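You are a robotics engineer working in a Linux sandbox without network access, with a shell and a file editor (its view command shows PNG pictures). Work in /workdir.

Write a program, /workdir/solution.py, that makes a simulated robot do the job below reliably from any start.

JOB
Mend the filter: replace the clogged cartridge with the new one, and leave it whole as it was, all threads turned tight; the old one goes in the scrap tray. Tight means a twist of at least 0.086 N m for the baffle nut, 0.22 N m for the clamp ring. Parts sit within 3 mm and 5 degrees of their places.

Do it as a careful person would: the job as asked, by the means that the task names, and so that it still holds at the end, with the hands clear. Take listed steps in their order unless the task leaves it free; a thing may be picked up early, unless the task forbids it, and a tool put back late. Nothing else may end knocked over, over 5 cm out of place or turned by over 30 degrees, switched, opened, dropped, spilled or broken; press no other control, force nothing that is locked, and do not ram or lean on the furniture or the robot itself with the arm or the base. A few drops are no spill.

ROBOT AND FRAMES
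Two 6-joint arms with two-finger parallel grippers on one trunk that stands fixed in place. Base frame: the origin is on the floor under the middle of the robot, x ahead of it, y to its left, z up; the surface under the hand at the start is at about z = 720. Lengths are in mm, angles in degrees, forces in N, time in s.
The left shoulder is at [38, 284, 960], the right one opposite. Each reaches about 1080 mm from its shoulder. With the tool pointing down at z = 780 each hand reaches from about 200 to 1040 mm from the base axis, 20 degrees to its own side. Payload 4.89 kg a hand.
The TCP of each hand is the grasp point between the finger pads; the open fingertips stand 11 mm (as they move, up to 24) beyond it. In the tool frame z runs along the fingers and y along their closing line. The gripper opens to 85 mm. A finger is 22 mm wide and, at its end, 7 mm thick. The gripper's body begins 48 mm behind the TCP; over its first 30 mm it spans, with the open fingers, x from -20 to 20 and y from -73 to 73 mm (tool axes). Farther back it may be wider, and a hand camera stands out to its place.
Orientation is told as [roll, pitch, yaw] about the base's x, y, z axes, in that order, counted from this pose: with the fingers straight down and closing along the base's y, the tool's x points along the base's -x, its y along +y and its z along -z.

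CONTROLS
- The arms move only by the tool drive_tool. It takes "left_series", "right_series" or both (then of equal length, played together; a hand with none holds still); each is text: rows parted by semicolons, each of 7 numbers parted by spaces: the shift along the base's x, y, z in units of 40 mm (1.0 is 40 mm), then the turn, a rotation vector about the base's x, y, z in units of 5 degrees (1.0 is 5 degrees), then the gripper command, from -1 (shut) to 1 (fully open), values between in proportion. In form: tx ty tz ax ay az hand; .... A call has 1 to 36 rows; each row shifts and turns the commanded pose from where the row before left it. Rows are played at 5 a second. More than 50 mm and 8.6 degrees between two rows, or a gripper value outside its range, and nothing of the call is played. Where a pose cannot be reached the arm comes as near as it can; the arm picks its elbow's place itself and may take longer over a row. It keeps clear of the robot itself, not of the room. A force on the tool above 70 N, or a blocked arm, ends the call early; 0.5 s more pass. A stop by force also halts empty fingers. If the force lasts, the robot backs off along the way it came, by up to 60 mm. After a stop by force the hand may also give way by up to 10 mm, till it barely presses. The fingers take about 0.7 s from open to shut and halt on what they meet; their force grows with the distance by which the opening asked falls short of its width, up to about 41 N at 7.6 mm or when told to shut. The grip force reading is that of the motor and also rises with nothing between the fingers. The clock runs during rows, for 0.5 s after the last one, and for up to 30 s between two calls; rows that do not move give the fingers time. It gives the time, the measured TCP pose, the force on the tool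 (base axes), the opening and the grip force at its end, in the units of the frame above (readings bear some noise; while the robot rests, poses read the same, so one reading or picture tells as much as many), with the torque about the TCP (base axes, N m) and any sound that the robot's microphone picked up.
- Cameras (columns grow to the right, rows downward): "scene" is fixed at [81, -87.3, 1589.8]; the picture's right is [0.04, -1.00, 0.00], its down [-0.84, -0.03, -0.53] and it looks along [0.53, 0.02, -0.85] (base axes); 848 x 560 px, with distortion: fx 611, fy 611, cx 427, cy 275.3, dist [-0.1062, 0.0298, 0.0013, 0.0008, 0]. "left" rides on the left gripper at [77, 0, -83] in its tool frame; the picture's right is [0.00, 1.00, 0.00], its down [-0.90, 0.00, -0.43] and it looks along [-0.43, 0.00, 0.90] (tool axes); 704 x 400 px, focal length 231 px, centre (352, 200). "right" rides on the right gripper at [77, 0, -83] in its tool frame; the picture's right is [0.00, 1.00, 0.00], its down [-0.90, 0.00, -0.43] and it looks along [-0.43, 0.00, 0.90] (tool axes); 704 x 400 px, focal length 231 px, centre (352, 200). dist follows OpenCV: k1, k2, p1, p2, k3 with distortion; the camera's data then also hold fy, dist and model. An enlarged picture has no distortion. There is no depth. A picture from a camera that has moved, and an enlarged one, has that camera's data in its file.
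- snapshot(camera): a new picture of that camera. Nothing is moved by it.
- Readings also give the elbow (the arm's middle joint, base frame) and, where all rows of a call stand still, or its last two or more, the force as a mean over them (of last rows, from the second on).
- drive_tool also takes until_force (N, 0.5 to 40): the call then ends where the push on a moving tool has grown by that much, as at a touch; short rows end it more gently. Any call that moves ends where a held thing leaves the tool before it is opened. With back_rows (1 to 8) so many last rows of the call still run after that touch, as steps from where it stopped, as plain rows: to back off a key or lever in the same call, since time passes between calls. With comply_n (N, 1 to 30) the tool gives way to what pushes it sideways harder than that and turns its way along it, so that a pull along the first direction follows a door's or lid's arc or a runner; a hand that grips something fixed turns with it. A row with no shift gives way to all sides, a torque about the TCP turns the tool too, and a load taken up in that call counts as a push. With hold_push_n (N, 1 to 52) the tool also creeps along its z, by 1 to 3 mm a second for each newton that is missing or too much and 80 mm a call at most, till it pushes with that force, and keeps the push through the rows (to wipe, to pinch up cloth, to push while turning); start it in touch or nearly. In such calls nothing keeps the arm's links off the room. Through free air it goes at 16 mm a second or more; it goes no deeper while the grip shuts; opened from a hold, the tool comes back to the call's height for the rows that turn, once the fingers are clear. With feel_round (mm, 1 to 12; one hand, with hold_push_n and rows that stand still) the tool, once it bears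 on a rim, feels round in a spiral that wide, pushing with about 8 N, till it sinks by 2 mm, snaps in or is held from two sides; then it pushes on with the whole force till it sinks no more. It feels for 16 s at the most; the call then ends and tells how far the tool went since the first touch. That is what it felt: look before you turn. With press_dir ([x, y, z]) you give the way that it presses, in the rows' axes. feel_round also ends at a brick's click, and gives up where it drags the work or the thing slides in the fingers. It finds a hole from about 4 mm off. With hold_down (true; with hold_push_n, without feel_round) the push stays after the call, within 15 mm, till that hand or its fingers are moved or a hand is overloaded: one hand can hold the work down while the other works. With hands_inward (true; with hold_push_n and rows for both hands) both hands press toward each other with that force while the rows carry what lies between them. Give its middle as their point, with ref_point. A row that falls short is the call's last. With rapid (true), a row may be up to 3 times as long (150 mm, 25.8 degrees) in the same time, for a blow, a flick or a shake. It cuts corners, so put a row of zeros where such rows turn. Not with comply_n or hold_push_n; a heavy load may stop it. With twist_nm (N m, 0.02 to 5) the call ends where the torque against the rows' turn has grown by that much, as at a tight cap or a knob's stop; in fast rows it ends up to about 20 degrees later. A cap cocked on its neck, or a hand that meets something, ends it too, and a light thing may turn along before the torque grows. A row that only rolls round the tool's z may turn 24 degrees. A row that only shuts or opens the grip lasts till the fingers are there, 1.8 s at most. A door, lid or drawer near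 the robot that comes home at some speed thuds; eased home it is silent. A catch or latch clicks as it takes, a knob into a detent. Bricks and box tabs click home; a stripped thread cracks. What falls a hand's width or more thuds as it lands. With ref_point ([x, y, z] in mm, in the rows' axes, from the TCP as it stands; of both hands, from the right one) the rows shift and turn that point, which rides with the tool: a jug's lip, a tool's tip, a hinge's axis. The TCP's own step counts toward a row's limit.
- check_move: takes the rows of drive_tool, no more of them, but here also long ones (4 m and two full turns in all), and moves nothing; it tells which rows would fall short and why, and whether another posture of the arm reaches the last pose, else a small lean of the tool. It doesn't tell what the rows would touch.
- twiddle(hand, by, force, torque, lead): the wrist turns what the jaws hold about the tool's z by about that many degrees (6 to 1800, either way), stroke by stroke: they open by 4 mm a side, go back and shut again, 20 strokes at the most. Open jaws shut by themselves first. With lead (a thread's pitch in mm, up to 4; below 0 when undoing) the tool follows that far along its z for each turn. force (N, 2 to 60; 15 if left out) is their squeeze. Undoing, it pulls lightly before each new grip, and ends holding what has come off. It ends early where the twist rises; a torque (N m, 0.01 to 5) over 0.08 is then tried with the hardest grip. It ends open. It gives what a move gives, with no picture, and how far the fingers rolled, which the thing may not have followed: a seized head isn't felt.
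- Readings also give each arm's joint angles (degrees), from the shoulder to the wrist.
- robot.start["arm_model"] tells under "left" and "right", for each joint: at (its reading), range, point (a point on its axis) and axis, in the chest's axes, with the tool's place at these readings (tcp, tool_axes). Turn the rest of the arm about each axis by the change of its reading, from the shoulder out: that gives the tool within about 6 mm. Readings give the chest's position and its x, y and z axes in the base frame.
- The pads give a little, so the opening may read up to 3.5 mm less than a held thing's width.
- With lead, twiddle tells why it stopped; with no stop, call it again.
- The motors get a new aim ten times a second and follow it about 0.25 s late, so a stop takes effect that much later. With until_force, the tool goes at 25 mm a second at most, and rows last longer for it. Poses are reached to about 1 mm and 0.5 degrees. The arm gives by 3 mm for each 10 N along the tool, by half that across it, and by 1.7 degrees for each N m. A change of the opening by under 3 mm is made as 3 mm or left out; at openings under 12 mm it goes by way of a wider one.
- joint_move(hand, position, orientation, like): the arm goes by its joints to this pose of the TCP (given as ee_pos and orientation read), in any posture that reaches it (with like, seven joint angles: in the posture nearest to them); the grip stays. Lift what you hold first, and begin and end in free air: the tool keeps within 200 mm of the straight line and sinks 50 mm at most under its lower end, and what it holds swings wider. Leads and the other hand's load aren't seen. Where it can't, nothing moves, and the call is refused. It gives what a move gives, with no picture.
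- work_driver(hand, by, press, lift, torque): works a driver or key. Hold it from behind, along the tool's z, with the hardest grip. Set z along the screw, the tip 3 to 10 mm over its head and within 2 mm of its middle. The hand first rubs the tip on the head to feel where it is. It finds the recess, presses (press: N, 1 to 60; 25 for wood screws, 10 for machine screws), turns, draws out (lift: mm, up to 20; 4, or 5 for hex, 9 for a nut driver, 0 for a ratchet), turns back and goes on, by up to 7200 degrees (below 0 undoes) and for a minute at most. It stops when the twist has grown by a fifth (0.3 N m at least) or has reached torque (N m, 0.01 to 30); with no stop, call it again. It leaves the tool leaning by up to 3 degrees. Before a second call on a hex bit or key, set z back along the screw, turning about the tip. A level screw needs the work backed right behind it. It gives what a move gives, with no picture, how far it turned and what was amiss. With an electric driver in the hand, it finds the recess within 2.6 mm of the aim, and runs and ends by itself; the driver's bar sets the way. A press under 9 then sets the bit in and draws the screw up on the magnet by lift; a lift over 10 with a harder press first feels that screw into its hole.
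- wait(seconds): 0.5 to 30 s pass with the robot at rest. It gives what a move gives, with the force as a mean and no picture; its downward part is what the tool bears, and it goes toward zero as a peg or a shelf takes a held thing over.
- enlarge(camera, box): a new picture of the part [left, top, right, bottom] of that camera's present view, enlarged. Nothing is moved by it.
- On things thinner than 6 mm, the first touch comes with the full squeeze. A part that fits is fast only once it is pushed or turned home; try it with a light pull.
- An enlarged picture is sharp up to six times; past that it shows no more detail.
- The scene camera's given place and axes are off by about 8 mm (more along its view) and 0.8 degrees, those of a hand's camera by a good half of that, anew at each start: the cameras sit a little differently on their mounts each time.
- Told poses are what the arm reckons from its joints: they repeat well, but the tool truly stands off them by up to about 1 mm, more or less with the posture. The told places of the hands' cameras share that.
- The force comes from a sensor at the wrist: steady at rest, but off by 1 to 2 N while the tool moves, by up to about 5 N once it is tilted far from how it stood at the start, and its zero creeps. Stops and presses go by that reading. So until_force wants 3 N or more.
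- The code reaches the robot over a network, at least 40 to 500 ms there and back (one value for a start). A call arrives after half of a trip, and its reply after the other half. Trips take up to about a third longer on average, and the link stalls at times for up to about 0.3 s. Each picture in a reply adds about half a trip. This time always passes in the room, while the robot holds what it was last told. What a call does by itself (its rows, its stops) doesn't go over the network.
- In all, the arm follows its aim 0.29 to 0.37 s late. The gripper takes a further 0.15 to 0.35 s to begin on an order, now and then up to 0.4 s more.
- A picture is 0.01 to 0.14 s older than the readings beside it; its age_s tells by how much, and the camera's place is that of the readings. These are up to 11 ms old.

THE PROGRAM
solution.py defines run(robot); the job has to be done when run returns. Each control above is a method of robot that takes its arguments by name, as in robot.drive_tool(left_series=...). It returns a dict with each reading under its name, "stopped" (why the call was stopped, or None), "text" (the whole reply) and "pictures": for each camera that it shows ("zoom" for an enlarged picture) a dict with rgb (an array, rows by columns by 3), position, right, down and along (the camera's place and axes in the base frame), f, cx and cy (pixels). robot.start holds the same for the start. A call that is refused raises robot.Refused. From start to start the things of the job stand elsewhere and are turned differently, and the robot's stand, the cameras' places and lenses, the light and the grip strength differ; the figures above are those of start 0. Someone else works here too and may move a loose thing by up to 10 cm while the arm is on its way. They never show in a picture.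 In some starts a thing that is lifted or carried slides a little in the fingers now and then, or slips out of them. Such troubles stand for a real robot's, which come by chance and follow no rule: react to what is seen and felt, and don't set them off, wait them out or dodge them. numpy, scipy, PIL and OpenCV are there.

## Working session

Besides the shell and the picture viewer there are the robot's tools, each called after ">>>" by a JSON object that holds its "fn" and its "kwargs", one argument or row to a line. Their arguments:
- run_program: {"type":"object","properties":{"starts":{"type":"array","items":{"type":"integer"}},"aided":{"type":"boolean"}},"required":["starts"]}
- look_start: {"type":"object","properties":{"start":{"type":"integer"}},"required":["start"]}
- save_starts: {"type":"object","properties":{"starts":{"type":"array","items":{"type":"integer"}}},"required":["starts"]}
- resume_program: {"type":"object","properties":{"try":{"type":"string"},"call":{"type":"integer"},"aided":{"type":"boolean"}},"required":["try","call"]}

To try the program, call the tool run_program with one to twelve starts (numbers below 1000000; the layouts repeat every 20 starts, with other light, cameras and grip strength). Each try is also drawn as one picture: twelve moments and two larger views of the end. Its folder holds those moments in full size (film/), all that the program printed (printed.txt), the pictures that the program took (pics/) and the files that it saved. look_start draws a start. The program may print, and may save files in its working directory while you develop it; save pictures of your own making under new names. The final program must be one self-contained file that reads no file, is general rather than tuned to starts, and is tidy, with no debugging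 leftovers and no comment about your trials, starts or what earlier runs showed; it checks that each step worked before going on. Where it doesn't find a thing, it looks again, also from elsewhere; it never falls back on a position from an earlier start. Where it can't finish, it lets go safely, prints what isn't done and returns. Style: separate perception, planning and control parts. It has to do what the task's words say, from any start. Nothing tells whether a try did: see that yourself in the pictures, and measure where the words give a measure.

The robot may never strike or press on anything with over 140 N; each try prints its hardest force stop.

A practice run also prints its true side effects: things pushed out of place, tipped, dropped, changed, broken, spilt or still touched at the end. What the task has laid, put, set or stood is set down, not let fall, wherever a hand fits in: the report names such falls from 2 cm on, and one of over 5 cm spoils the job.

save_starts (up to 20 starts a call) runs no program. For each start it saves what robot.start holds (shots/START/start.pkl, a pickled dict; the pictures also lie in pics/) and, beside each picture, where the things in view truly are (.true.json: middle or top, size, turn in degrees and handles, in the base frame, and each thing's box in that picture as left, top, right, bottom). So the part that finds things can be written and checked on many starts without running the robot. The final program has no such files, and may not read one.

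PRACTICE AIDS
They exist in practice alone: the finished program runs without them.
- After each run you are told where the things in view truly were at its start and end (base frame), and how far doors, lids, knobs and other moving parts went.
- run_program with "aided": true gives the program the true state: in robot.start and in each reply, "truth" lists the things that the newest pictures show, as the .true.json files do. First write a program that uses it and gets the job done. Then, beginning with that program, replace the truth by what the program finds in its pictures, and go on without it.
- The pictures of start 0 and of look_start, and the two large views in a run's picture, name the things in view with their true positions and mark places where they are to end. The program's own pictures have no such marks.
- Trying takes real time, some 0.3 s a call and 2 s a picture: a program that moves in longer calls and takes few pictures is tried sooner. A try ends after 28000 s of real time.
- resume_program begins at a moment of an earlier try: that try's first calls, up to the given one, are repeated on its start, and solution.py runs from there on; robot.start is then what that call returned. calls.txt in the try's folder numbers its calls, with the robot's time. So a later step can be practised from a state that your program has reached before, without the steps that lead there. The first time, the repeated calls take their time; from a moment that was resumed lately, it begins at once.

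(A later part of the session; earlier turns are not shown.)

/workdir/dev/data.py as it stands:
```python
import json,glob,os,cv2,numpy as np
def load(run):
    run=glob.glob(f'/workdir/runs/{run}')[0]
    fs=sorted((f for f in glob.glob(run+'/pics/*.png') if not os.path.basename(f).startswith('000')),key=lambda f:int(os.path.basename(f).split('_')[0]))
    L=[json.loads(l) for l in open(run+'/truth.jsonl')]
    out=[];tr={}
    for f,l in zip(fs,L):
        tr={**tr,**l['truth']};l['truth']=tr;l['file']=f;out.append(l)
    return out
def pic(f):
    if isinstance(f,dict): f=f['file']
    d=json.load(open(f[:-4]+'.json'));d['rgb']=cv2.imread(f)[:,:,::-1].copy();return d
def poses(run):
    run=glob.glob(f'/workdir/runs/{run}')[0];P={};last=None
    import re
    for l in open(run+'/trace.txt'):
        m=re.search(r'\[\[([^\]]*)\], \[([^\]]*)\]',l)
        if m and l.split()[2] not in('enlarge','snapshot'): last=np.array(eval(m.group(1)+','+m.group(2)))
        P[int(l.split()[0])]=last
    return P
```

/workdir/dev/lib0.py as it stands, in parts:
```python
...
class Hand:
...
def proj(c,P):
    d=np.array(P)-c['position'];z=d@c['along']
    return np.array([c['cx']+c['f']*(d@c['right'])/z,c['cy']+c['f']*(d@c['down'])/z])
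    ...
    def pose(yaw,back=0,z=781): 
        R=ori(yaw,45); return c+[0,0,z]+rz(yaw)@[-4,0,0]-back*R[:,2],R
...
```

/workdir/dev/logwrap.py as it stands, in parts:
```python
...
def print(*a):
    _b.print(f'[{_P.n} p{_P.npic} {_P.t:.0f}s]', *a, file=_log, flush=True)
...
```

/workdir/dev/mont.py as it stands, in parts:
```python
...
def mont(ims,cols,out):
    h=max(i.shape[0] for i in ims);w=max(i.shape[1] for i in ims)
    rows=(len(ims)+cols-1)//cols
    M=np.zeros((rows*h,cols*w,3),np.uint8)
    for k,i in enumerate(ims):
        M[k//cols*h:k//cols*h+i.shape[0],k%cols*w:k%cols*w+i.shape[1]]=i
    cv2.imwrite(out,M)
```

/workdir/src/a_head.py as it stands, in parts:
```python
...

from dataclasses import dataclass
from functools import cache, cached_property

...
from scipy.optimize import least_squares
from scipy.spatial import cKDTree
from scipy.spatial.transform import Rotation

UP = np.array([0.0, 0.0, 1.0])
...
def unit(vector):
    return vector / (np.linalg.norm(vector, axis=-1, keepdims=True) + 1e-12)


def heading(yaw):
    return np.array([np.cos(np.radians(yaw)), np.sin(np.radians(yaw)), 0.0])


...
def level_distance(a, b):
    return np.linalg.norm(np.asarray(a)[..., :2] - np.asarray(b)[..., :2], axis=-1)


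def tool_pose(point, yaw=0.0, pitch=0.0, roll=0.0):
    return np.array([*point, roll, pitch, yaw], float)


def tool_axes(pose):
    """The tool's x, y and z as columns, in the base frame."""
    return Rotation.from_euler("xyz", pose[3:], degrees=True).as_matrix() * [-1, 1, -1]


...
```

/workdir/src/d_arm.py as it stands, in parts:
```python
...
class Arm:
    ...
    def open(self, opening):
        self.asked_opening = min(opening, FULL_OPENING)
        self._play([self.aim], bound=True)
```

View /workdir/dev/m.png

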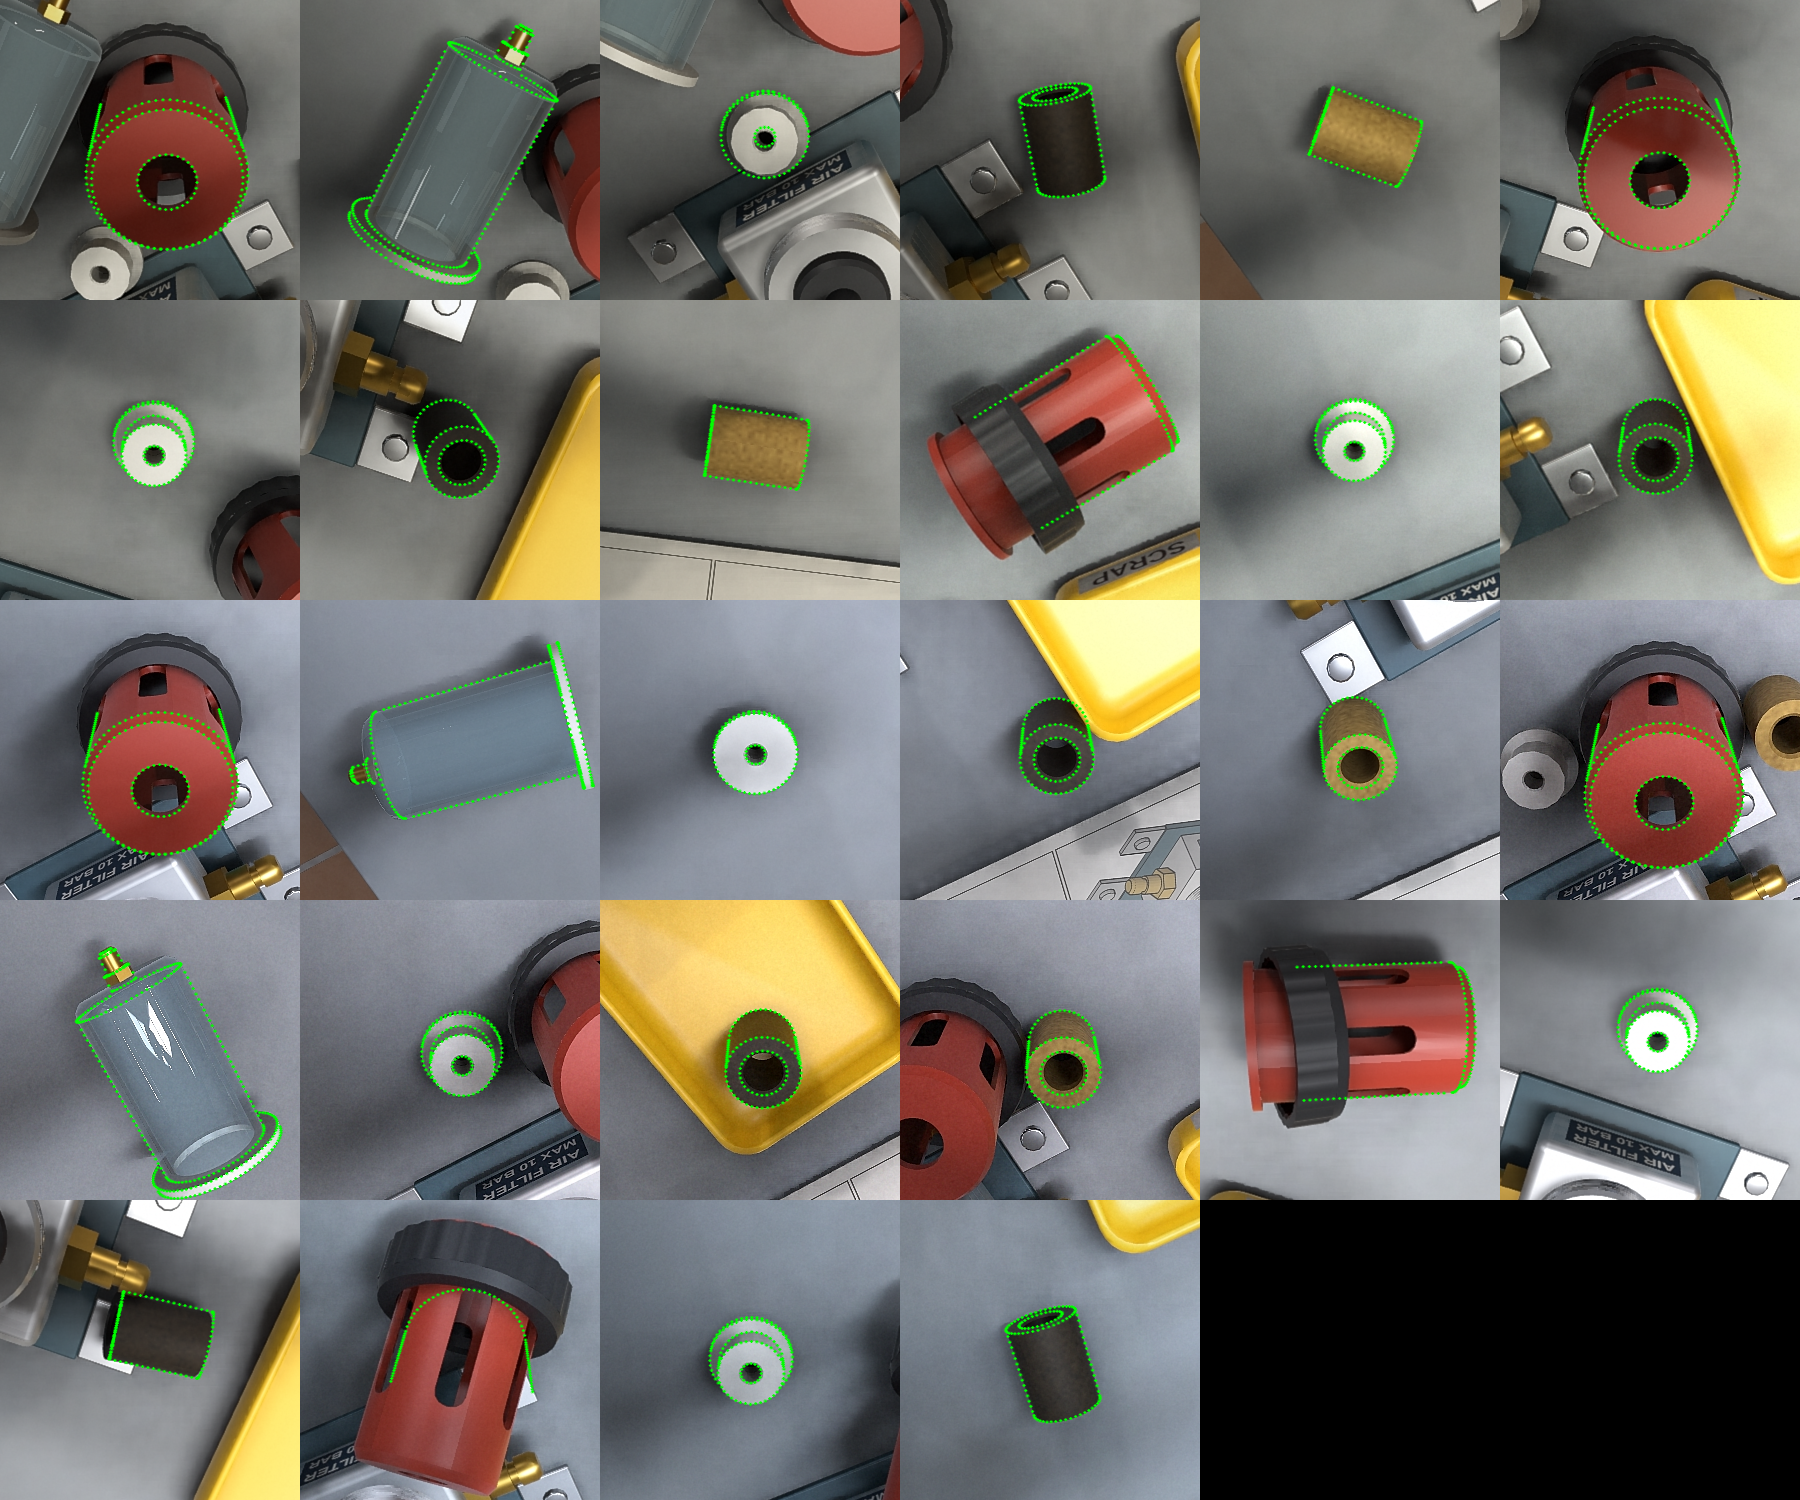

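```bash
cd /workdir && cat > src/b_parts.py <<'E'

# =============================================================================
# The parts
# =============================================================================

@dataclass(frozen=True, eq=False)
class Part:
    """A turned part, with heights counted from its foot."""

    name: str
    profile: tuple          # (radius, height) of each rim, from the foot up
    colours: dict           # for each colour, (radius, height) of spots that show it
    seat: float             # its foot above the table in the whole filter
    width: float = 0.0      # what the fingers close on
    hold: float = 0.0       # the TCP above its foot when it is gripped standing
    waist: float = 0.0      # the height at which it is gripped when it has fallen over
    covered: float = 0.0    # the height up to which the ring may hide it
    reversible: bool = False

    @property
    def height(self):
        return self.profile[-1][1]

    @property
    def radius(self):
        return max(self.profile)[0]

    @property
    def drums(self):
        """(radius, bottom, top) of the cylinders that fill the profile."""
        return [(min(r0, r1), z0, z1)
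                for (r0, z0), (r1, z1) in zip(self.profile, self.profile[1:]) if z1 > z0]


NIPPLE = Part("drain nipple", ((4.5, 69), (4.5, 74), (3, 74), (3, 80), (2, 81)), {}, seat=44)
BOWL = Part("bowl", ((24.5, 0), (24.5, 3), (19.5, 3), (19.5, 66), *NIPPLE.profile),
            {"pale": ((22, 0), (24.5, 1.5), (22, 3)), "gold": ((4.5, 72), (3, 76), (1, 81))},
            seat=44, width=38.4, hold=55, waist=42)
GUARD = Part("bowl guard", ((24.5, 0), (24.5, 3), (22, 3), (22, 68), (20.3, 71), (8, 71)),
             {"red": ((22, 52), (22, 63), (14, 71))},
             seat=47, width=44, hold=55, waist=57, covered=17)
RING = Part("clamp ring", ((29.2, 0), (29.2, 13), (28.2, 16), (22.2, 16)),
            {"dark": ((29.2, 7), (25, 16))}, seat=38, width=58, hold=23)
NUT = Part("baffle nut", ((3.4, 0), (14.5, 0), (14.5, 3), (11, 6), (11, 17), (3.4, 17)),
           {"pale": ((9, 0), (11, 11), (7, 17))}, seat=83, width=21.6, hold=29.5, waist=2)
NEW = Part("new cartridge", ((7.5, 0), (12, 0), (12, 32), (7.5, 32)),
           {"gold": ((10, 0), (12, 9), (12, 23), (10, 32))},
           seat=51, width=24, hold=31, waist=16, reversible=True)
OLD = replace(NEW, name="clogged cartridge", colours={"dark": NEW.colours["gold"]})
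STEM = Part("stem", ((5.8, 0), (5.8, 30), (3, 32), (3, 39)), {}, seat=51)


@dataclass(frozen=True)
class Thread:
    """A threaded part and the way that a hand turns it."""

    part: Part
    lead: float             # mm for each turn
    travel: float           # mm from tight to free
    tight: float            # the least twist that the job asks for, N m
    wanted: float           # the twist aimed at, N m
    felt: float             # the rise in twist that tells that it is down, N m
    pitch: float            # the tool's slant
    sweep: float            # degrees for each stroke
    speed: float            # degrees a second


RING_THREAD = Thread(RING, lead=1.5, travel=4.5, tight=0.22, wanted=0.55, felt=0.3,
                     pitch=-45, sweep=120, speed=30)
NUT_THREAD = Thread(NUT, lead=1.0, travel=6.0, tight=0.086, wanted=0.17, felt=0.06,
                    pitch=0, sweep=300, speed=42)


@dataclass
class Place:
    """Where a part is: the middle of its foot and the way its axis points."""

    foot: np.ndarray
    axis: np.ndarray
    score: float = 0.0

    def at(self, height):
        return self.foot + height * self.axis

    @property
    def tilt(self):
        return np.degrees(np.arccos(np.clip(self.axis[2], -1, 1)))


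@dataclass
class Tray:
    """The scrap tray: its middle on the table and the heading of its long side."""

    middle: np.ndarray
    yaw: float

    LENGTH, WIDTH, RIM, FLOOR = 120.0, 80.0, 25.0, 4.0

    def inside(self, points):
        """How far the points lie within the tray's outer edge, seen from above."""
        offsets = points - self.middle
        return np.minimum(self.LENGTH / 2 - np.abs(offsets @ heading(self.yaw)),
                          self.WIDTH / 2 - np.abs(offsets @ heading(self.yaw + 90)))

E
cat > src/c_see.py <<'E'

# =============================================================================
# Perception: cameras and pictures
# =============================================================================

@dataclass
class Camera:
    """A pinhole camera; the rows of `axes` are its right, down and along."""

    eye: np.ndarray
    axes: np.ndarray
    focal: np.ndarray
    centre: np.ndarray

    @classmethod
    def told(cls, picture):
        return cls(np.array(picture["position"], float),
                   np.array([picture["right"], picture["down"], picture["along"]], float),
                   np.array([picture["f"], picture.get("fy", picture["f"])], float),
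                   np.array([picture["cx"], picture["cy"]], float))

    def corrected(self, error):
        """`error` holds a shift in the base frame, then a shift and a turn in its own axes."""
        turn = Rotation.from_rotvec(error[6:], degrees=True).as_matrix()
        return replace(self, eye=self.eye + error[:3] + error[3:6] @ self.axes,
                       axes=turn @ self.axes)

    def local(self, points):
        return (points - self.eye) @ self.axes.T

    def project(self, points):
        local = self.local(points)
        return self.centre + self.focal * local[..., :2] / np.maximum(local[..., 2:], 1.0)

    def pixels_per_mm(self, point):
        return self.focal[0] / max(self.local(point)[2], 30.0)


class View:
    """One picture with its camera, free of distortion and colour cast."""

    def __init__(self, picture, camera, white):
        self.camera = camera
        self.rgb = (np.asarray(picture["rgb"]) / white).astype(np.float32)
        if np.any(picture.get("dist", 0)):
            matrix = np.vstack([np.column_stack([np.diag(camera.focal), camera.centre]), UP])
            self.rgb = cv2.undistort(self.rgb, matrix, np.array(picture["dist"], float))

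    def shows(self, pixels):
        return np.all((pixels > 1) & (pixels < np.array(self.rgb.shape[1::-1]) - 2), axis=-1)

    def lookup(self, image, pixels):
        """The image's values at the pixels; zero outside the picture."""
        shown = self.shows(pixels)
        index = np.rint(pixels * shown[..., None]).astype(int)
        return image[index[..., 1], index[..., 0]] * shown

    @cached_property
    def colours(self):
        hsv = cv2.cvtColor(cv2.GaussianBlur(self.rgb, (0, 0), 1.0), cv2.COLOR_RGB2HSV)
        hue, saturation, value = cv2.split(hsv)
        value /= np.percentile(value, 65) + 1
        gold = (hue > 29) & (hue < 64) & (saturation > 0.33)
        return {"red": ((hue < 16) | (hue > 335)) & (saturation > 0.25),
                "gold": ndimage.binary_dilation(gold),
                "yellow": (hue > 37) & (hue < 68) & (saturation > 0.25),
                "pale": (saturation < 0.3) & (value > 0.3),
                "grey": (saturation < 0.17) & (value > 0.3),
                "dark": value < 0.65}

    @cached_property
    def gradients(self):
        """Slopes of the logarithm of each colour, so that shade does not weaken an edge."""
        image = cv2.GaussianBlur(np.log(self.rgb + 20), (0, 0), 1.0)
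        return [cv2.Sobel(image, -1, *order, scale=0.125) for order in ((1, 0), (0, 1))]

    def grain(self, blur):
        """The direction of the edge near each pixel as a doubled angle; zero without one."""
        gx, gy = self.gradients
        products = np.dstack([(a * b).sum(axis=2) for a, b in ((gx, gx), (gy, gy), (gx, gy))])
        xx, yy, xy = cv2.split(cv2.GaussianBlur(products, (0, 0), blur))
        return (xx - yy + 2j * xy) / (xx + yy + 4e-4 / blur)


def white_of(picture):
    """The camera's colour cast, from the bright and nearly grey pixels of a wide picture."""
    pixels = np.asarray(picture["rgb"], float).reshape(-1, 3) + 1
    low, high = pixels.min(axis=1), pixels.max(axis=1)
    greys = pixels[(low > 0.65 * high) & (high > np.percentile(high, 40)) & (high < 245)]
    return np.median(greys / greys.mean(axis=1, keepdims=True), axis=0) if len(greys) else 1.0


def solve_mount(cameras, poses, points):
    """Work out how a hand's camera truly sits, from one fixed point as it appears from
    several poses of the tool. Return the camera's error, the point and the misfit in mm."""
    rows = np.vstack([np.hstack([tool_axes(pose), np.eye(3)]) for pose in poses])
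    levers = np.concatenate([pose[:3] - camera.eye for camera, pose in zip(cameras, poses)])
    base_shift = np.linalg.lstsq(rows, levers, rcond=None)[0][3:]
    sights = np.array([camera.local(point) for camera, point in zip(cameras, points)])
    rays = unit(sights)

    def gaps(values):
        error = np.append(base_shift, values[3:])
        gap = np.array([camera.corrected(error).local(values[:3]) for camera in cameras]) - sights
        return gap - 0.9 * rays * np.sum(gap * rays, axis=1, keepdims=True)

    def misfit(values):
        return np.concatenate([gaps(values).ravel() / 0.2, values[3:6] / 5, values[6:] / 0.5])

    values = least_squares(misfit, np.append(np.mean(points, axis=0), np.zeros(6)), loss="soft_l1").x
    return (np.append(base_shift, values[3:]), values[:3],
            np.median(np.linalg.norm(gaps(values), axis=1)))


# =============================================================================
# Perception: finding a part by its outline
# =============================================================================

# How far a part may be shifted along and turned about three axes from where it is guessed.
STANDING = np.array([3, 3, 0.05, 0.1, 0.1, 0.1])
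UPRIGHT = np.array([5, 5, 5, 0.3, 0.3, 0.3])
ON_AXIS = np.array([0.15, 0.15, 3, 0.5, 0.5, 0.5])
IN_FINGERS = np.array([3, 0.3, 3, 0.3, 4, 0.3])
FREE = np.array([4, 4, 3, 8, 8, 8])


@cache
def outline_samples(part, spacing):
    """Rows of (radius, height, angle, side): rims with side 0, flanks with side 1 or -1."""
    rims = [(r, z, angle, 0) for r, z in part.profile
            for angle in np.linspace(0, 2 * np.pi, int(2 * np.pi * r / spacing) + 7)[1:]]
    flanks = [(r, z, 0, side) for r, bottom, top in part.drums for side in (-1, 1)
              for z in np.arange(bottom + 2, top - 1.5, spacing)]
    return np.array([row for row in rims + flanks if row[1] >= part.covered])


def lay_out(part, samples, place, eye):
    """The samples' points and tangents as seen from the eye, for one place or many,
    and whether the part's own body leaves them in sight."""
    radius, z, angle, side = samples.T
    foot, axis = np.broadcast_arrays(place.foot, place.axis)
    eye_z = np.sum((eye - foot) * axis, axis=-1, keepdims=True)
    across = eye - foot - eye_z * axis
    eye_x = np.linalg.norm(across, axis=-1, keepdims=True) + 1e-9
    frame = np.stack([across / eye_x, np.cross(axis, across / eye_x), axis], axis=-2)
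    angle = angle + side * np.arccos(np.minimum(radius / eye_x, 1))
    x, y, z = np.broadcast_arrays(radius * np.cos(angle), radius * np.sin(angle), z)
    tangents = np.where(side[:, None], UP, np.stack([-y, x, 0 * x], axis=-1) / radius[:, None])

    in_sight = (side == 0) | (eye_x > radius)
    nearest = (y * y - x * (eye_x - x)) / ((eye_x - x) ** 2 + y * y + 1e-9)
    for drum_radius, bottom, top in part.drums:
        ends = [(level - z) / (eye_z - z + 1e-9) for level in (bottom + 0.05, top - 0.05)]
        enter, leave = np.maximum(np.minimum(*ends), 0), np.maximum(*ends)
        t = np.clip(nearest, enter, leave)
        passes = np.hypot(x + t * (eye_x - x), y - t * y) > drum_radius - 0.05
        in_sight &= passes | (leave < enter)
    return foot[..., None, :] + np.stack([x, y, z], axis=-1) @ frame, tangents @ frame, in_sight


def outline(camera, part, place, spacing=2.0):
    """The outline's pixels, their normals, and which of them are in sight."""
    points, tangents, in_sight = lay_out(part, outline_samples(part, spacing), place, camera.eye)
    pixels = camera.project(points)
    normals = unit(camera.project(points + 0.1 * tangents) - pixels)[..., ::-1] * [1, -1]
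    return pixels, normals, in_sight


def edge_score(view, grain, part, place, spacing=2.0):
    """How well the picture's edges run along the outline: 1 at best, about 0 by chance."""
    pixels, normals, in_sight = outline(view.camera, part, place, spacing)
    match = (view.lookup(grain, pixels) * (normals[..., 0] - 1j * normals[..., 1]) ** 2).real
    return np.sum(match * in_sight, axis=-1) / (in_sight.sum(axis=-1) + 1)


def colour_score(view, part, place):
    """The share of the part's surface that shows its colour, for its worst colour."""
    share = np.ones(place.foot.shape[:-1])
    for colour, spots in part.colours.items():
        samples = np.array([(r, z, k * np.pi / 4, 0) for r, z in spots for k in range(8)])
        points, _, in_sight = lay_out(part, samples, place, view.camera.eye)
        match = view.lookup(view.colours[colour], view.camera.project(points)) & in_sight
        share = np.minimum(share, (match.sum(axis=-1) + 0.1) / (in_sight.sum(axis=-1) + 0.2))
    return share


def nearest_edges(view, pixels, normals, reach):
    """For each pixel the edge along its normal within the reach, and the trust in it."""
    steps = np.linspace(-reach, reach, 41)
    probes = (pixels[:, None] + steps[:, None] * normals[:, None]).astype(np.float32)
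    gx, gy = (cv2.remap(image, probes, None, cv2.INTER_CUBIC) for image in view.gradients)
    nx, ny = normals.T[:, :, None, None]
    strength = np.linalg.norm(gx * nx + gy * ny, axis=2) - np.linalg.norm(gx * ny - gy * nx, axis=2)
    crests = strength >= ndimage.maximum_filter1d(strength, 3, mode="constant", cval=np.inf)
    peaks = np.maximum(strength, 0) * crests
    trust = peaks ** 2 / (peaks ** 2 + 0.02 ** 2)
    best = np.argmax(trust * np.exp(-0.7 * (steps / reach) ** 2), axis=1)
    return pixels + steps[best, None] * normals, trust[np.arange(len(best)), best]


def refine(views, part, place, spread, frame):
    """Shift and turn the place, in the frame's axes, till the outline lies on the edges."""
    half = part.height / 2

    def moved(values):
        axis = Rotation.from_rotvec(frame @ values[3:], degrees=True).apply(place.axis)
        return Place(place.at(half) + frame @ values[:3] - half * axis, axis)

    def match(view, values, reach_mm):
        reach = max(reach_mm * view.camera.pixels_per_mm(place.at(half)), 2.0)
        pixels, normals, in_sight = outline(view.camera, part, moved(values))
        edges, trust = nearest_edges(view, pixels, normals, reach)
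        weight = trust * (in_sight & view.shows(pixels)) / (0.3 * reach)
        return view.camera, edges, normals * weight[:, None]

    def misfit(values, matches):
        gaps = np.concatenate([np.sum((outline(camera, part, moved(values))[0] - edges) * pull, axis=1)
                               for camera, edges, pull in matches])
        return np.append(np.sign(gaps) * np.sqrt(np.log1p(gaps ** 2)), values / spread)

    values = np.zeros(6)
    for reach_mm in (3.0, 2.0, 1.2, 0.7, 0.6):
        matches = [match(view, values, reach_mm) for view in views]
        values = least_squares(misfit, values, args=(matches,), x_scale=spread, max_nfev=4).x
    return moved(values)


def find(views, part, guesses, spread, frame=np.eye(3), least=0.5, tries=3):
    """The places near the guesses at which all the views show the part, the best first."""
    feet, axes = (np.reshape(a, (-1, 3)) for a in np.broadcast_arrays(guesses.foot, guesses.axis))
    middles = feet + axes * part.height / 2
    shown = np.all([view.shows(view.camera.project(middles)) for view in views], axis=0)
    if not shown.any():
        return []
    scales = [view.camera.pixels_per_mm(middles[shown].mean(axis=0)) for view in views]
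    coarse = [view.grain(max(0.8 * scale, 1.0)) for view, scale in zip(views, scales)]
    fine = [view.grain(max(0.3 * scale, 0.7)) for view, scale in zip(views, scales)]

    def coloured(place):
        return np.mean([colour_score(view, part, place) for view in views], axis=0)

    def edged(place, grains, spacing):
        return np.mean([edge_score(view, grain, part, place, spacing)
                        for view, grain in zip(views, grains)], axis=0)

    scores = np.zeros(len(feet))
    for some in np.array_split(np.flatnonzero(shown), shown.sum() // 2000 + 1):
        some = some[coloured(Place(feet[some], axes[some])) > 0.3]
        scores[some] = edged(Place(feet[some], axes[some]), coarse, 4.0)

    found = []
    for _ in range(tries):
        best = np.argmax(scores)
        if scores[best] < least / 2:
            break
        place = refine(views, part, Place(feet[best], axes[best].copy()), spread, frame)
        place.score = edged(place, fine, 2.0)
        if place.score > least and coloured(place) > 0.35:
            found.append(place)
        scores[(np.linalg.norm(middles - middles[best], axis=1) < 5) & (axes @ axes[best] > 0.9)] = 0
    return best_first(found)


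def best_first(places):
    return sorted(places, key=lambda place: -place.score)


def lying_guesses(part, spots):
    """The places of a part that lies on its side over any of the spots."""
    yaws = np.arange(0, 180 if part.reversible else 360, 600 / part.height)
    dip = (part.radius - part.width / 2) / (0.8 * part.height)
    axes = unit(np.array([heading(yaw) - dip * UP for yaw in yaws]))
    middles = spots + (part.radius - dip * part.height / 2) * UP
    return Place(middles[:, None] - axes * part.height / 2, axes)


# =============================================================================
# Perception: the table and the tray
# =============================================================================

def bare_table(view, grid):
    """Which points of a level grid the view shows as plain, unbroken table top."""
    slope = np.sqrt(sum((image ** 2).sum(axis=2) for image in view.gradients))
    plain = view.colours["grey"] & ~ndimage.binary_dilation(slope > 0.045)
    labels, count = ndimage.label(ndimage.binary_opening(
        view.lookup(plain, view.camera.project(grid)), iterations=2))
    return labels == 1 + np.argmax(np.bincount(labels.ravel(), minlength=2)[1:])


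def find_tray(view, centre, radius):
    """The yellow tray within the radius of a point on the table, or None."""
    step = 2.0
    grid = square_grid(centre + Tray.RIM * UP, radius, step)
    yellow = ndimage.binary_fill_holes(view.lookup(view.colours["yellow"], view.camera.project(grid)))
    disc = cv2.getStructuringElement(cv2.MORPH_ELLIPSE, (19, 19))
    broad = cv2.morphologyEx(yellow.astype(np.uint8), cv2.MORPH_OPEN, disc)
    labels, count = ndimage.label(broad)
    for label in range(1, count + 1):
        middle, size, angle = cv2.minAreaRect(grid[labels == label][:, :2].astype(np.float32))
        if abs(max(size) - Tray.LENGTH) < 16 and abs(min(size) - Tray.WIDTH) < 16:
            return Tray(np.array([*middle, centre[2]]), angle + 90 * (size[0] < size[1]))
    return None

E
sed -i 's/labels, count = ndimage.label(ndimage.binary_opening/labels, _ = ndimage.label(ndimage.binary_opening/' src/c_see.py
python3 - <<'E'
s=open('/workdir/src/a_head.py').read()
s=s.replace("import dataclass\n","import dataclass, replace\n").replace("from scipy.spatial import cKDTree\n","")
s=s.replace('''def tool_pose(''','''def square_grid(centre, radius, step):
    ticks = step * np.arange(-(radius // step), radius // step + 1)
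    x, y = np.meshgrid(ticks, ticks)
    return centre + np.dstack([x, y, np.zeros_like(x)])


def disc_points(centre, radius, step):
    grid = square_grid(centre, radius, step)
    return grid[level_distance(grid, centre) <= radius]


def tool_pose(''')
open('/workdir/src/a_head.py','w').write(s.rstrip()+'\n\n')
E
cat > dev/lib.py <<'E'
import sys;sys.path.insert(0,'/workdir/dev')
import glob,time,pickle
for _f in sorted(glob.glob('/workdir/src/*.py')): exec(compile(open(_f).read(),_f,'exec'))
from data import *;from mont import *
np.set_printoptions(suppress=True, precision=2, linewidth=200)
def mk(p,err=np.zeros(9),white=None): return View(p,Camera.told(p).corrected(err),white_of(p) if white is None else white)
def draw(view,items,scale=1):
    im=cv2.resize(np.clip(view.rgb[:,:,::-1],0,255).astype(np.uint8),None,fx=scale,fy=scale,interpolation=cv2.INTER_CUBIC if scale>1 else cv2.INTER_AREA)
    for part,place in items:
        p,n,s=outline(view.camera,part,place)
        for q in p[s]: cv2.circle(im,tuple(np.rint(np.clip(((q+.5)*scale-.5)*8,-1e6,1e6)).astype(int).tolist()),7,(0,255,0),-1,cv2.LINE_AA,3)
    return im
E
cat > dev/t_start.py <<'E'
from lib import *
for s in range(20):
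    S=pickle.load(open(f'../shots/{s}/start.pkl','rb'));T={}
    for f in glob.glob(f'../shots/{s}/pics/*.true.json'):
        d=json.load(open(f));d=d if isinstance(d,list) else d.get('things',d)
        T.update({t['name']:t for t in d if 'centre' in t})
    c=np.array(T['bowl guard']['centre']);o=[];t=time.time()
    for k,p in S['pictures'].items():
        w=mk(p);F=find([w],GUARD,Place(disc_points(np.array([600,0,767.]),550,4),UP),STANDING,least=.35)
        o.append(f"{k} {white_of(p)} "+str([(int(level_distance(f.foot,c)),round(float(f.score),2)) for f in F]))
    print(s,*o,round(time.time()-t,1))
E
cat > dev/t_map.py <<'E'
from lib import *
ims=[]
for s in (20,22,24,26,29,31,33,34,36,39):
    L=load(f'017_start{s}');c=np.array([*L[0]['truth']['bowl guard']['centre'][:2],720.]);side=open(f'../runs/017_start{s}/log.txt').readline().split()[-1]
    wh=white_of(pic(f'../runs/017_start{s}/pics/000_{side}.png'));g=square_grid(c,320,2.5);V=[mk(pic(l),white=wh) for l in L if l['tag']=='over']
    B=np.any([bare_table(w,g) for w in V],0);w=V[-1]
    im=cv2.remap(draw(w,[]),w.camera.project(g).astype(np.float32),None,1);im[B,1]=255;ims.append(cv2.resize(im,None,fx=1.5,fy=1.5))
    t=time.time();print(s,[find_tray(w,c,320) for w in V],[[(f.at(16)-L[0]['truth']['new cartridge']['centre'],f.score.round(2).item()) for f in find([w],NEW,Place(disc_points(c,320,2.5),UP),STANDING)] for w in V],time.time()-t)
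mont(ims,5,'m.png')
E
cd dev; python3 t_start.py & python3 t_map.py > o.txt; wait; cat o.txt
```

```text
0 scene [0.97 1.   1.03] [(5, 0.79), (5, 0.78), (5, 0.78)] right [1.05 0.98 0.96] [(6, 0.83), (6, 0.83), (6, 0.83)] left [0.98 1.01 1.02] [(6, 0.82), (7, 0.82), (7, 0.64)] 2.9
1 scene [1.02 0.99 0.98] [(31, 0.79), (31, 0.79), (31, 0.79)] right [1.01 0.99 1.01] [(5, 0.78), (5, 0.78), (35, 0.5)] left [1.03 0.99 0.98] [(3, 0.73), (3, 0.73), (3, 0.73)] 3.1
2 scene [0.98 1.01 1.01] [(28, 0.71), (28, 0.71), (28, 0.71)] right [0.99 1.   0.98] [(7, 0.7), (7, 0.7), (7, 0.7)] left [0.97 1.01 1.02] [(4, 0.7), (4, 0.7), (4, 0.7)] 2.7
3 scene [0.99 0.99 1.02] [(19, 0.7), (19, 0.7), (19, 0.7)] right [0.99 0.99 1.02] [(5, 0.76), (5, 0.75), (5, 0.75)] left [1.   1.01 1.  ] [(2, 0.77), (2, 0.77), (0, 0.75)] 2.5
4 scene [1.01 1.01 0.98] [(7, 0.68), (7, 0.68), (7, 0.68)] right [1.03 1.   0.96] [(15, 0.8), (15, 0.8), (16, 0.79)] left [1.   1.01 0.99] [(5, 0.71), (5, 0.71), (10, 0.63)] 2.0
5 scene [0.97 1.01 1.02] [(13, 0.79), (13, 0.79), (9, 0.71)] right [1.01 1.01 0.98] [(6, 0.78), (6, 0.78), (6, 0.78)] left [0.99 1.01 1.01] [(2, 0.79), (1, 0.79), (1, 0.78)] 2.0
6 scene [1.02 1.01 0.98] [(22, 0.6), (22, 0.59), (15, 0.41)] right [1.03 1.01 0.96] [(7, 0.79), (7, 0.79), (10, 0.67)] left [0.98 1.01 1.01] [(10, 0.7), (10, 0.7), (10, 0.7)] 2.3
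7 scene [1.01 1.   1.  ] [(12, 0.72), (12, 0.72), (12, 0.72)] right [1.   0.99 1.01] [(3, 0.72), (2, 0.71), (4, 0.71)] left [1.01 0.99 0.99] [(7, 0.77), (7, 0.77), (4, 0.69)] 2.4
8 scene [0.95 1.01 1.04] [(4, 0.81), (4, 0.8), (4, 0.8)] right [1. 1. 1.] [(2, 0.77), (2, 0.76), (5, 0.74)] left [1. 1. 1.] [(7, 0.74), (8, 0.73), (8, 0.72)] 1.7
9 scene [1.09 0.98 0.93] [(23, 0.75), (23, 0.74), (24, 0.74)] right [0.95 1.01 1.04] [(3, 0.76), (3, 0.76), (7, 0.69)] left [0.99 0.99 1.  ] [(8, 0.79), (8, 0.79), (8, 0.78)] 1.8
10 scene [0.99 1.01 1.  ] [(7, 0.84), (7, 0.84), (7, 0.84)] right [1.06 1.   0.94] [(1, 0.74), (3, 0.66), (202, 0.52)] left [1.   1.01 0.99] [(16, 0.74), (17, 0.73), (15, 0.71)] 2.6
11 scene [1.03 1.01 0.96] [(13, 0.72), (13, 0.72), (13, 0.72)] right [1.03 1.   0.97] [(5, 0.79), (5, 0.79), (4, 0.72)] left [1.01 1.01 0.98] [(5, 0.75), (5, 0.75), (4, 0.72)] 2.1
12 scene [1.02 0.99 0.99] [(8, 0.79), (9, 0.78), (5, 0.72)] right [0.98 0.99 1.02] [(5, 0.71), (5, 0.7), (5, 0.7)] left [0.98 1.01 1.01] [(1, 0.75), (1, 0.75), (5, 0.61)] 1.7
13 scene [1.02 1.01 0.96] [(10, 0.74), (10, 0.74), (10, 0.74)] right [1.03 1.   0.97] [(3, 0.81), (4, 0.8), (4, 0.8)] left [0.99 1.01 0.99] [(9, 0.76), (9, 0.76), (9, 0.76)] 1.8
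14 scene [1.03 0.99 0.99] [(20, 0.68), (21, 0.67), (21, 0.67)] right [0.98 1.   0.99] [(3, 0.43), (56, 0.41), (68, 0.36)] left [0.97 0.99 1.04] [] 1.7
15 scene [1. 1. 1.] [(2, 0.8), (2, 0.8), (2, 0.8)] right [1.02 1.   0.99] [(1, 0.78), (1, 0.78), (1, 0.77)] left [0.99 1.   1.01] [(5, 0.77), (8, 0.72), (8, 0.72)] 1.7
16 scene [1.   1.01 1.  ] [(19, 0.62), (18, 0.61), (22, 0.55)] right [1.02 1.   0.97] [(6, 0.7), (6, 0.7), (1, 0.56)] left [1.03 1.   0.97] [(4, 0.75), (4, 0.75), (4, 0.74)] 3.0
17 scene [1.02 1.   0.98] [(9, 0.77), (8, 0.76), (8, 0.76)] right [0.99 1.   1.01] [(5, 0.79), (5, 0.79), (5, 0.77)] left [0.98 1.   1.01] [(8, 0.75), (8, 0.75), (8, 0.75)] 3.0
18 scene [1.02 1.01 0.97] [(17, 0.73), (17, 0.73), (17, 0.73)] right [1.02 1.   0.98] [(9, 0.73), (9, 0.73), (9, 0.73)] left [0.97 1.01 1.02] [(5, 0.72), (5, 0.72), (5, 0.71)] 3.0
19 scene [0.99 1.   1.01] [(8, 0.85), (8, 0.85), (8, 0.85)] right [0.99 1.   1.01] [(2, 0.73), (2, 0.73), (3, 0.71)] left [0.94 1.01 1.05] [(16, 0.75), (16, 0.75), (16, 0.74)] 1.5
20 [Tray(middle=array([691.14,  -0.1 , 720.  ]), yaw=133.8308563232422), Tray(middle=array([699.5,  -3.5, 720. ]), yaw=135.0)] [[(array([-5.68,  5.16, -0.  ]), 0.72), (array([-5.68,  5.16, -0.  ]), 0.72), (array([-8.31,  0.77, -0.  ]), 0.53)], []] 1.2773985862731934
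22 [Tray(middle=array([746., 144., 720.]), yaw=180.0)] [[(array([-8.95,  2.35, -0.  ]), 0.81), (array([-9.  ,  2.33, -0.  ]), 0.81)]] 0.6563007831573486
24 [None, Tray(middle=array([705.,  61., 720.]), yaw=135.0)] [[(array([ 0.04, -1.36, -0.  ]), 0.79), (array([ 0.07, -1.38, -0.  ]), 0.79)], [(array([ 0.06, -1.53, -0.  ]), 0.85), (array([-2.65,  3.18, -0.  ]), 0.56), (array([-5.37, -3.57, -0.  ]), 0.54)]] 1.2355585098266602
26 [Tray(middle=array([651., 141., 720.]), yaw=0.0), Tray(middle=array([655., 141., 720.]), yaw=180.0)] [[(array([-2.2 ,  1.23, -0.  ]), 0.8), (array([ 2.68, -0.58, -0.  ]), 0.53)], [(array([ 0.15,  1.05, -0.  ]), 0.9), (array([-5.17,  1.52, -0.  ]), 0.54), (array([ 3.57, -3.67,  0.  ]), 0.51)]] 1.2499988079071045
29 [None, Tray(middle=array([702.5,  60.5, 720. ]), yaw=135.0)] [[(array([-5.32, -1.48, -0.  ]), 0.67), (array([-5.37, -1.47, -0.  ]), 0.67), (array([-0.19, -1.92, -0.  ]), 0.54)], [(array([-2.57,  0.53, -0.  ]), 0.8), (array([-8.95,  0.32, -0.  ]), 0.54)]] 1.2236967086791992
31 [None, Tray(middle=array([710.,  -6., 720.]), yaw=135.0)] [[(array([ 5.32,  2.78, -0.  ]), 0.83), (array([-0.57, -0.1 , -0.  ]), 0.53)], [(array([ 4.42,  2.51, -0.  ]), 0.75), (array([ 2.42, -2.77, -0.  ]), 0.6)]] 1.3968188762664795
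33 [Tray(middle=array([688.,  -5., 720.]), yaw=135.0), Tray(middle=array([698.5,  -6.5, 720. ]), yaw=135.0)] [[(array([-8.02,  4.31, -0.  ]), 0.79), (array([-14.31,   1.26,  -0.  ]), 0.53)], [(array([-4.69,  3.76, -0.  ]), 0.85), (array([-3.62, -0.79, -0.  ]), 0.67), (array([-5.77,  8.63,  0.  ]), 0.63)]] 1.1233301162719727
34 [Tray(middle=array([758., 149., 720.]), yaw=180.0)] [[(array([ 5.92, -0.58, -0.  ]), 0.85), (array([10.63, -1.83, -0.  ]), 0.54)]] 0.744981050491333
36 [Tray(middle=array([660., 145., 720.]), yaw=180.0), Tray(middle=array([658., 145., 720.]), yaw=0.0)] [[(array([ 6.42, -3.16, -0.  ]), 0.84), (array([ 6.43, -3.19, -0.  ]), 0.84), (array([11.32, -5.55,  0.  ]), 0.52)], [(array([ 1.93, -3.09,  0.  ]), 0.88), (array([-0.82, -7.75, -0.  ]), 0.6), (array([-2.71, -0.93, -0.  ]), 0.56)]] 1.0777738094329834
39 [Tray(middle=array([655., 202., 720.]), yaw=0.0), Tray(middle=array([653., 201., 720.]), yaw=180.0)] [[(array([ 1.97,  4.55, -0.  ]), 0.82)], [(array([-1.66,  4.53,  0.  ]), 0.86), (array([1.58, 0.02, 0.  ]), 0.57)]] 0.8795757293701172
```

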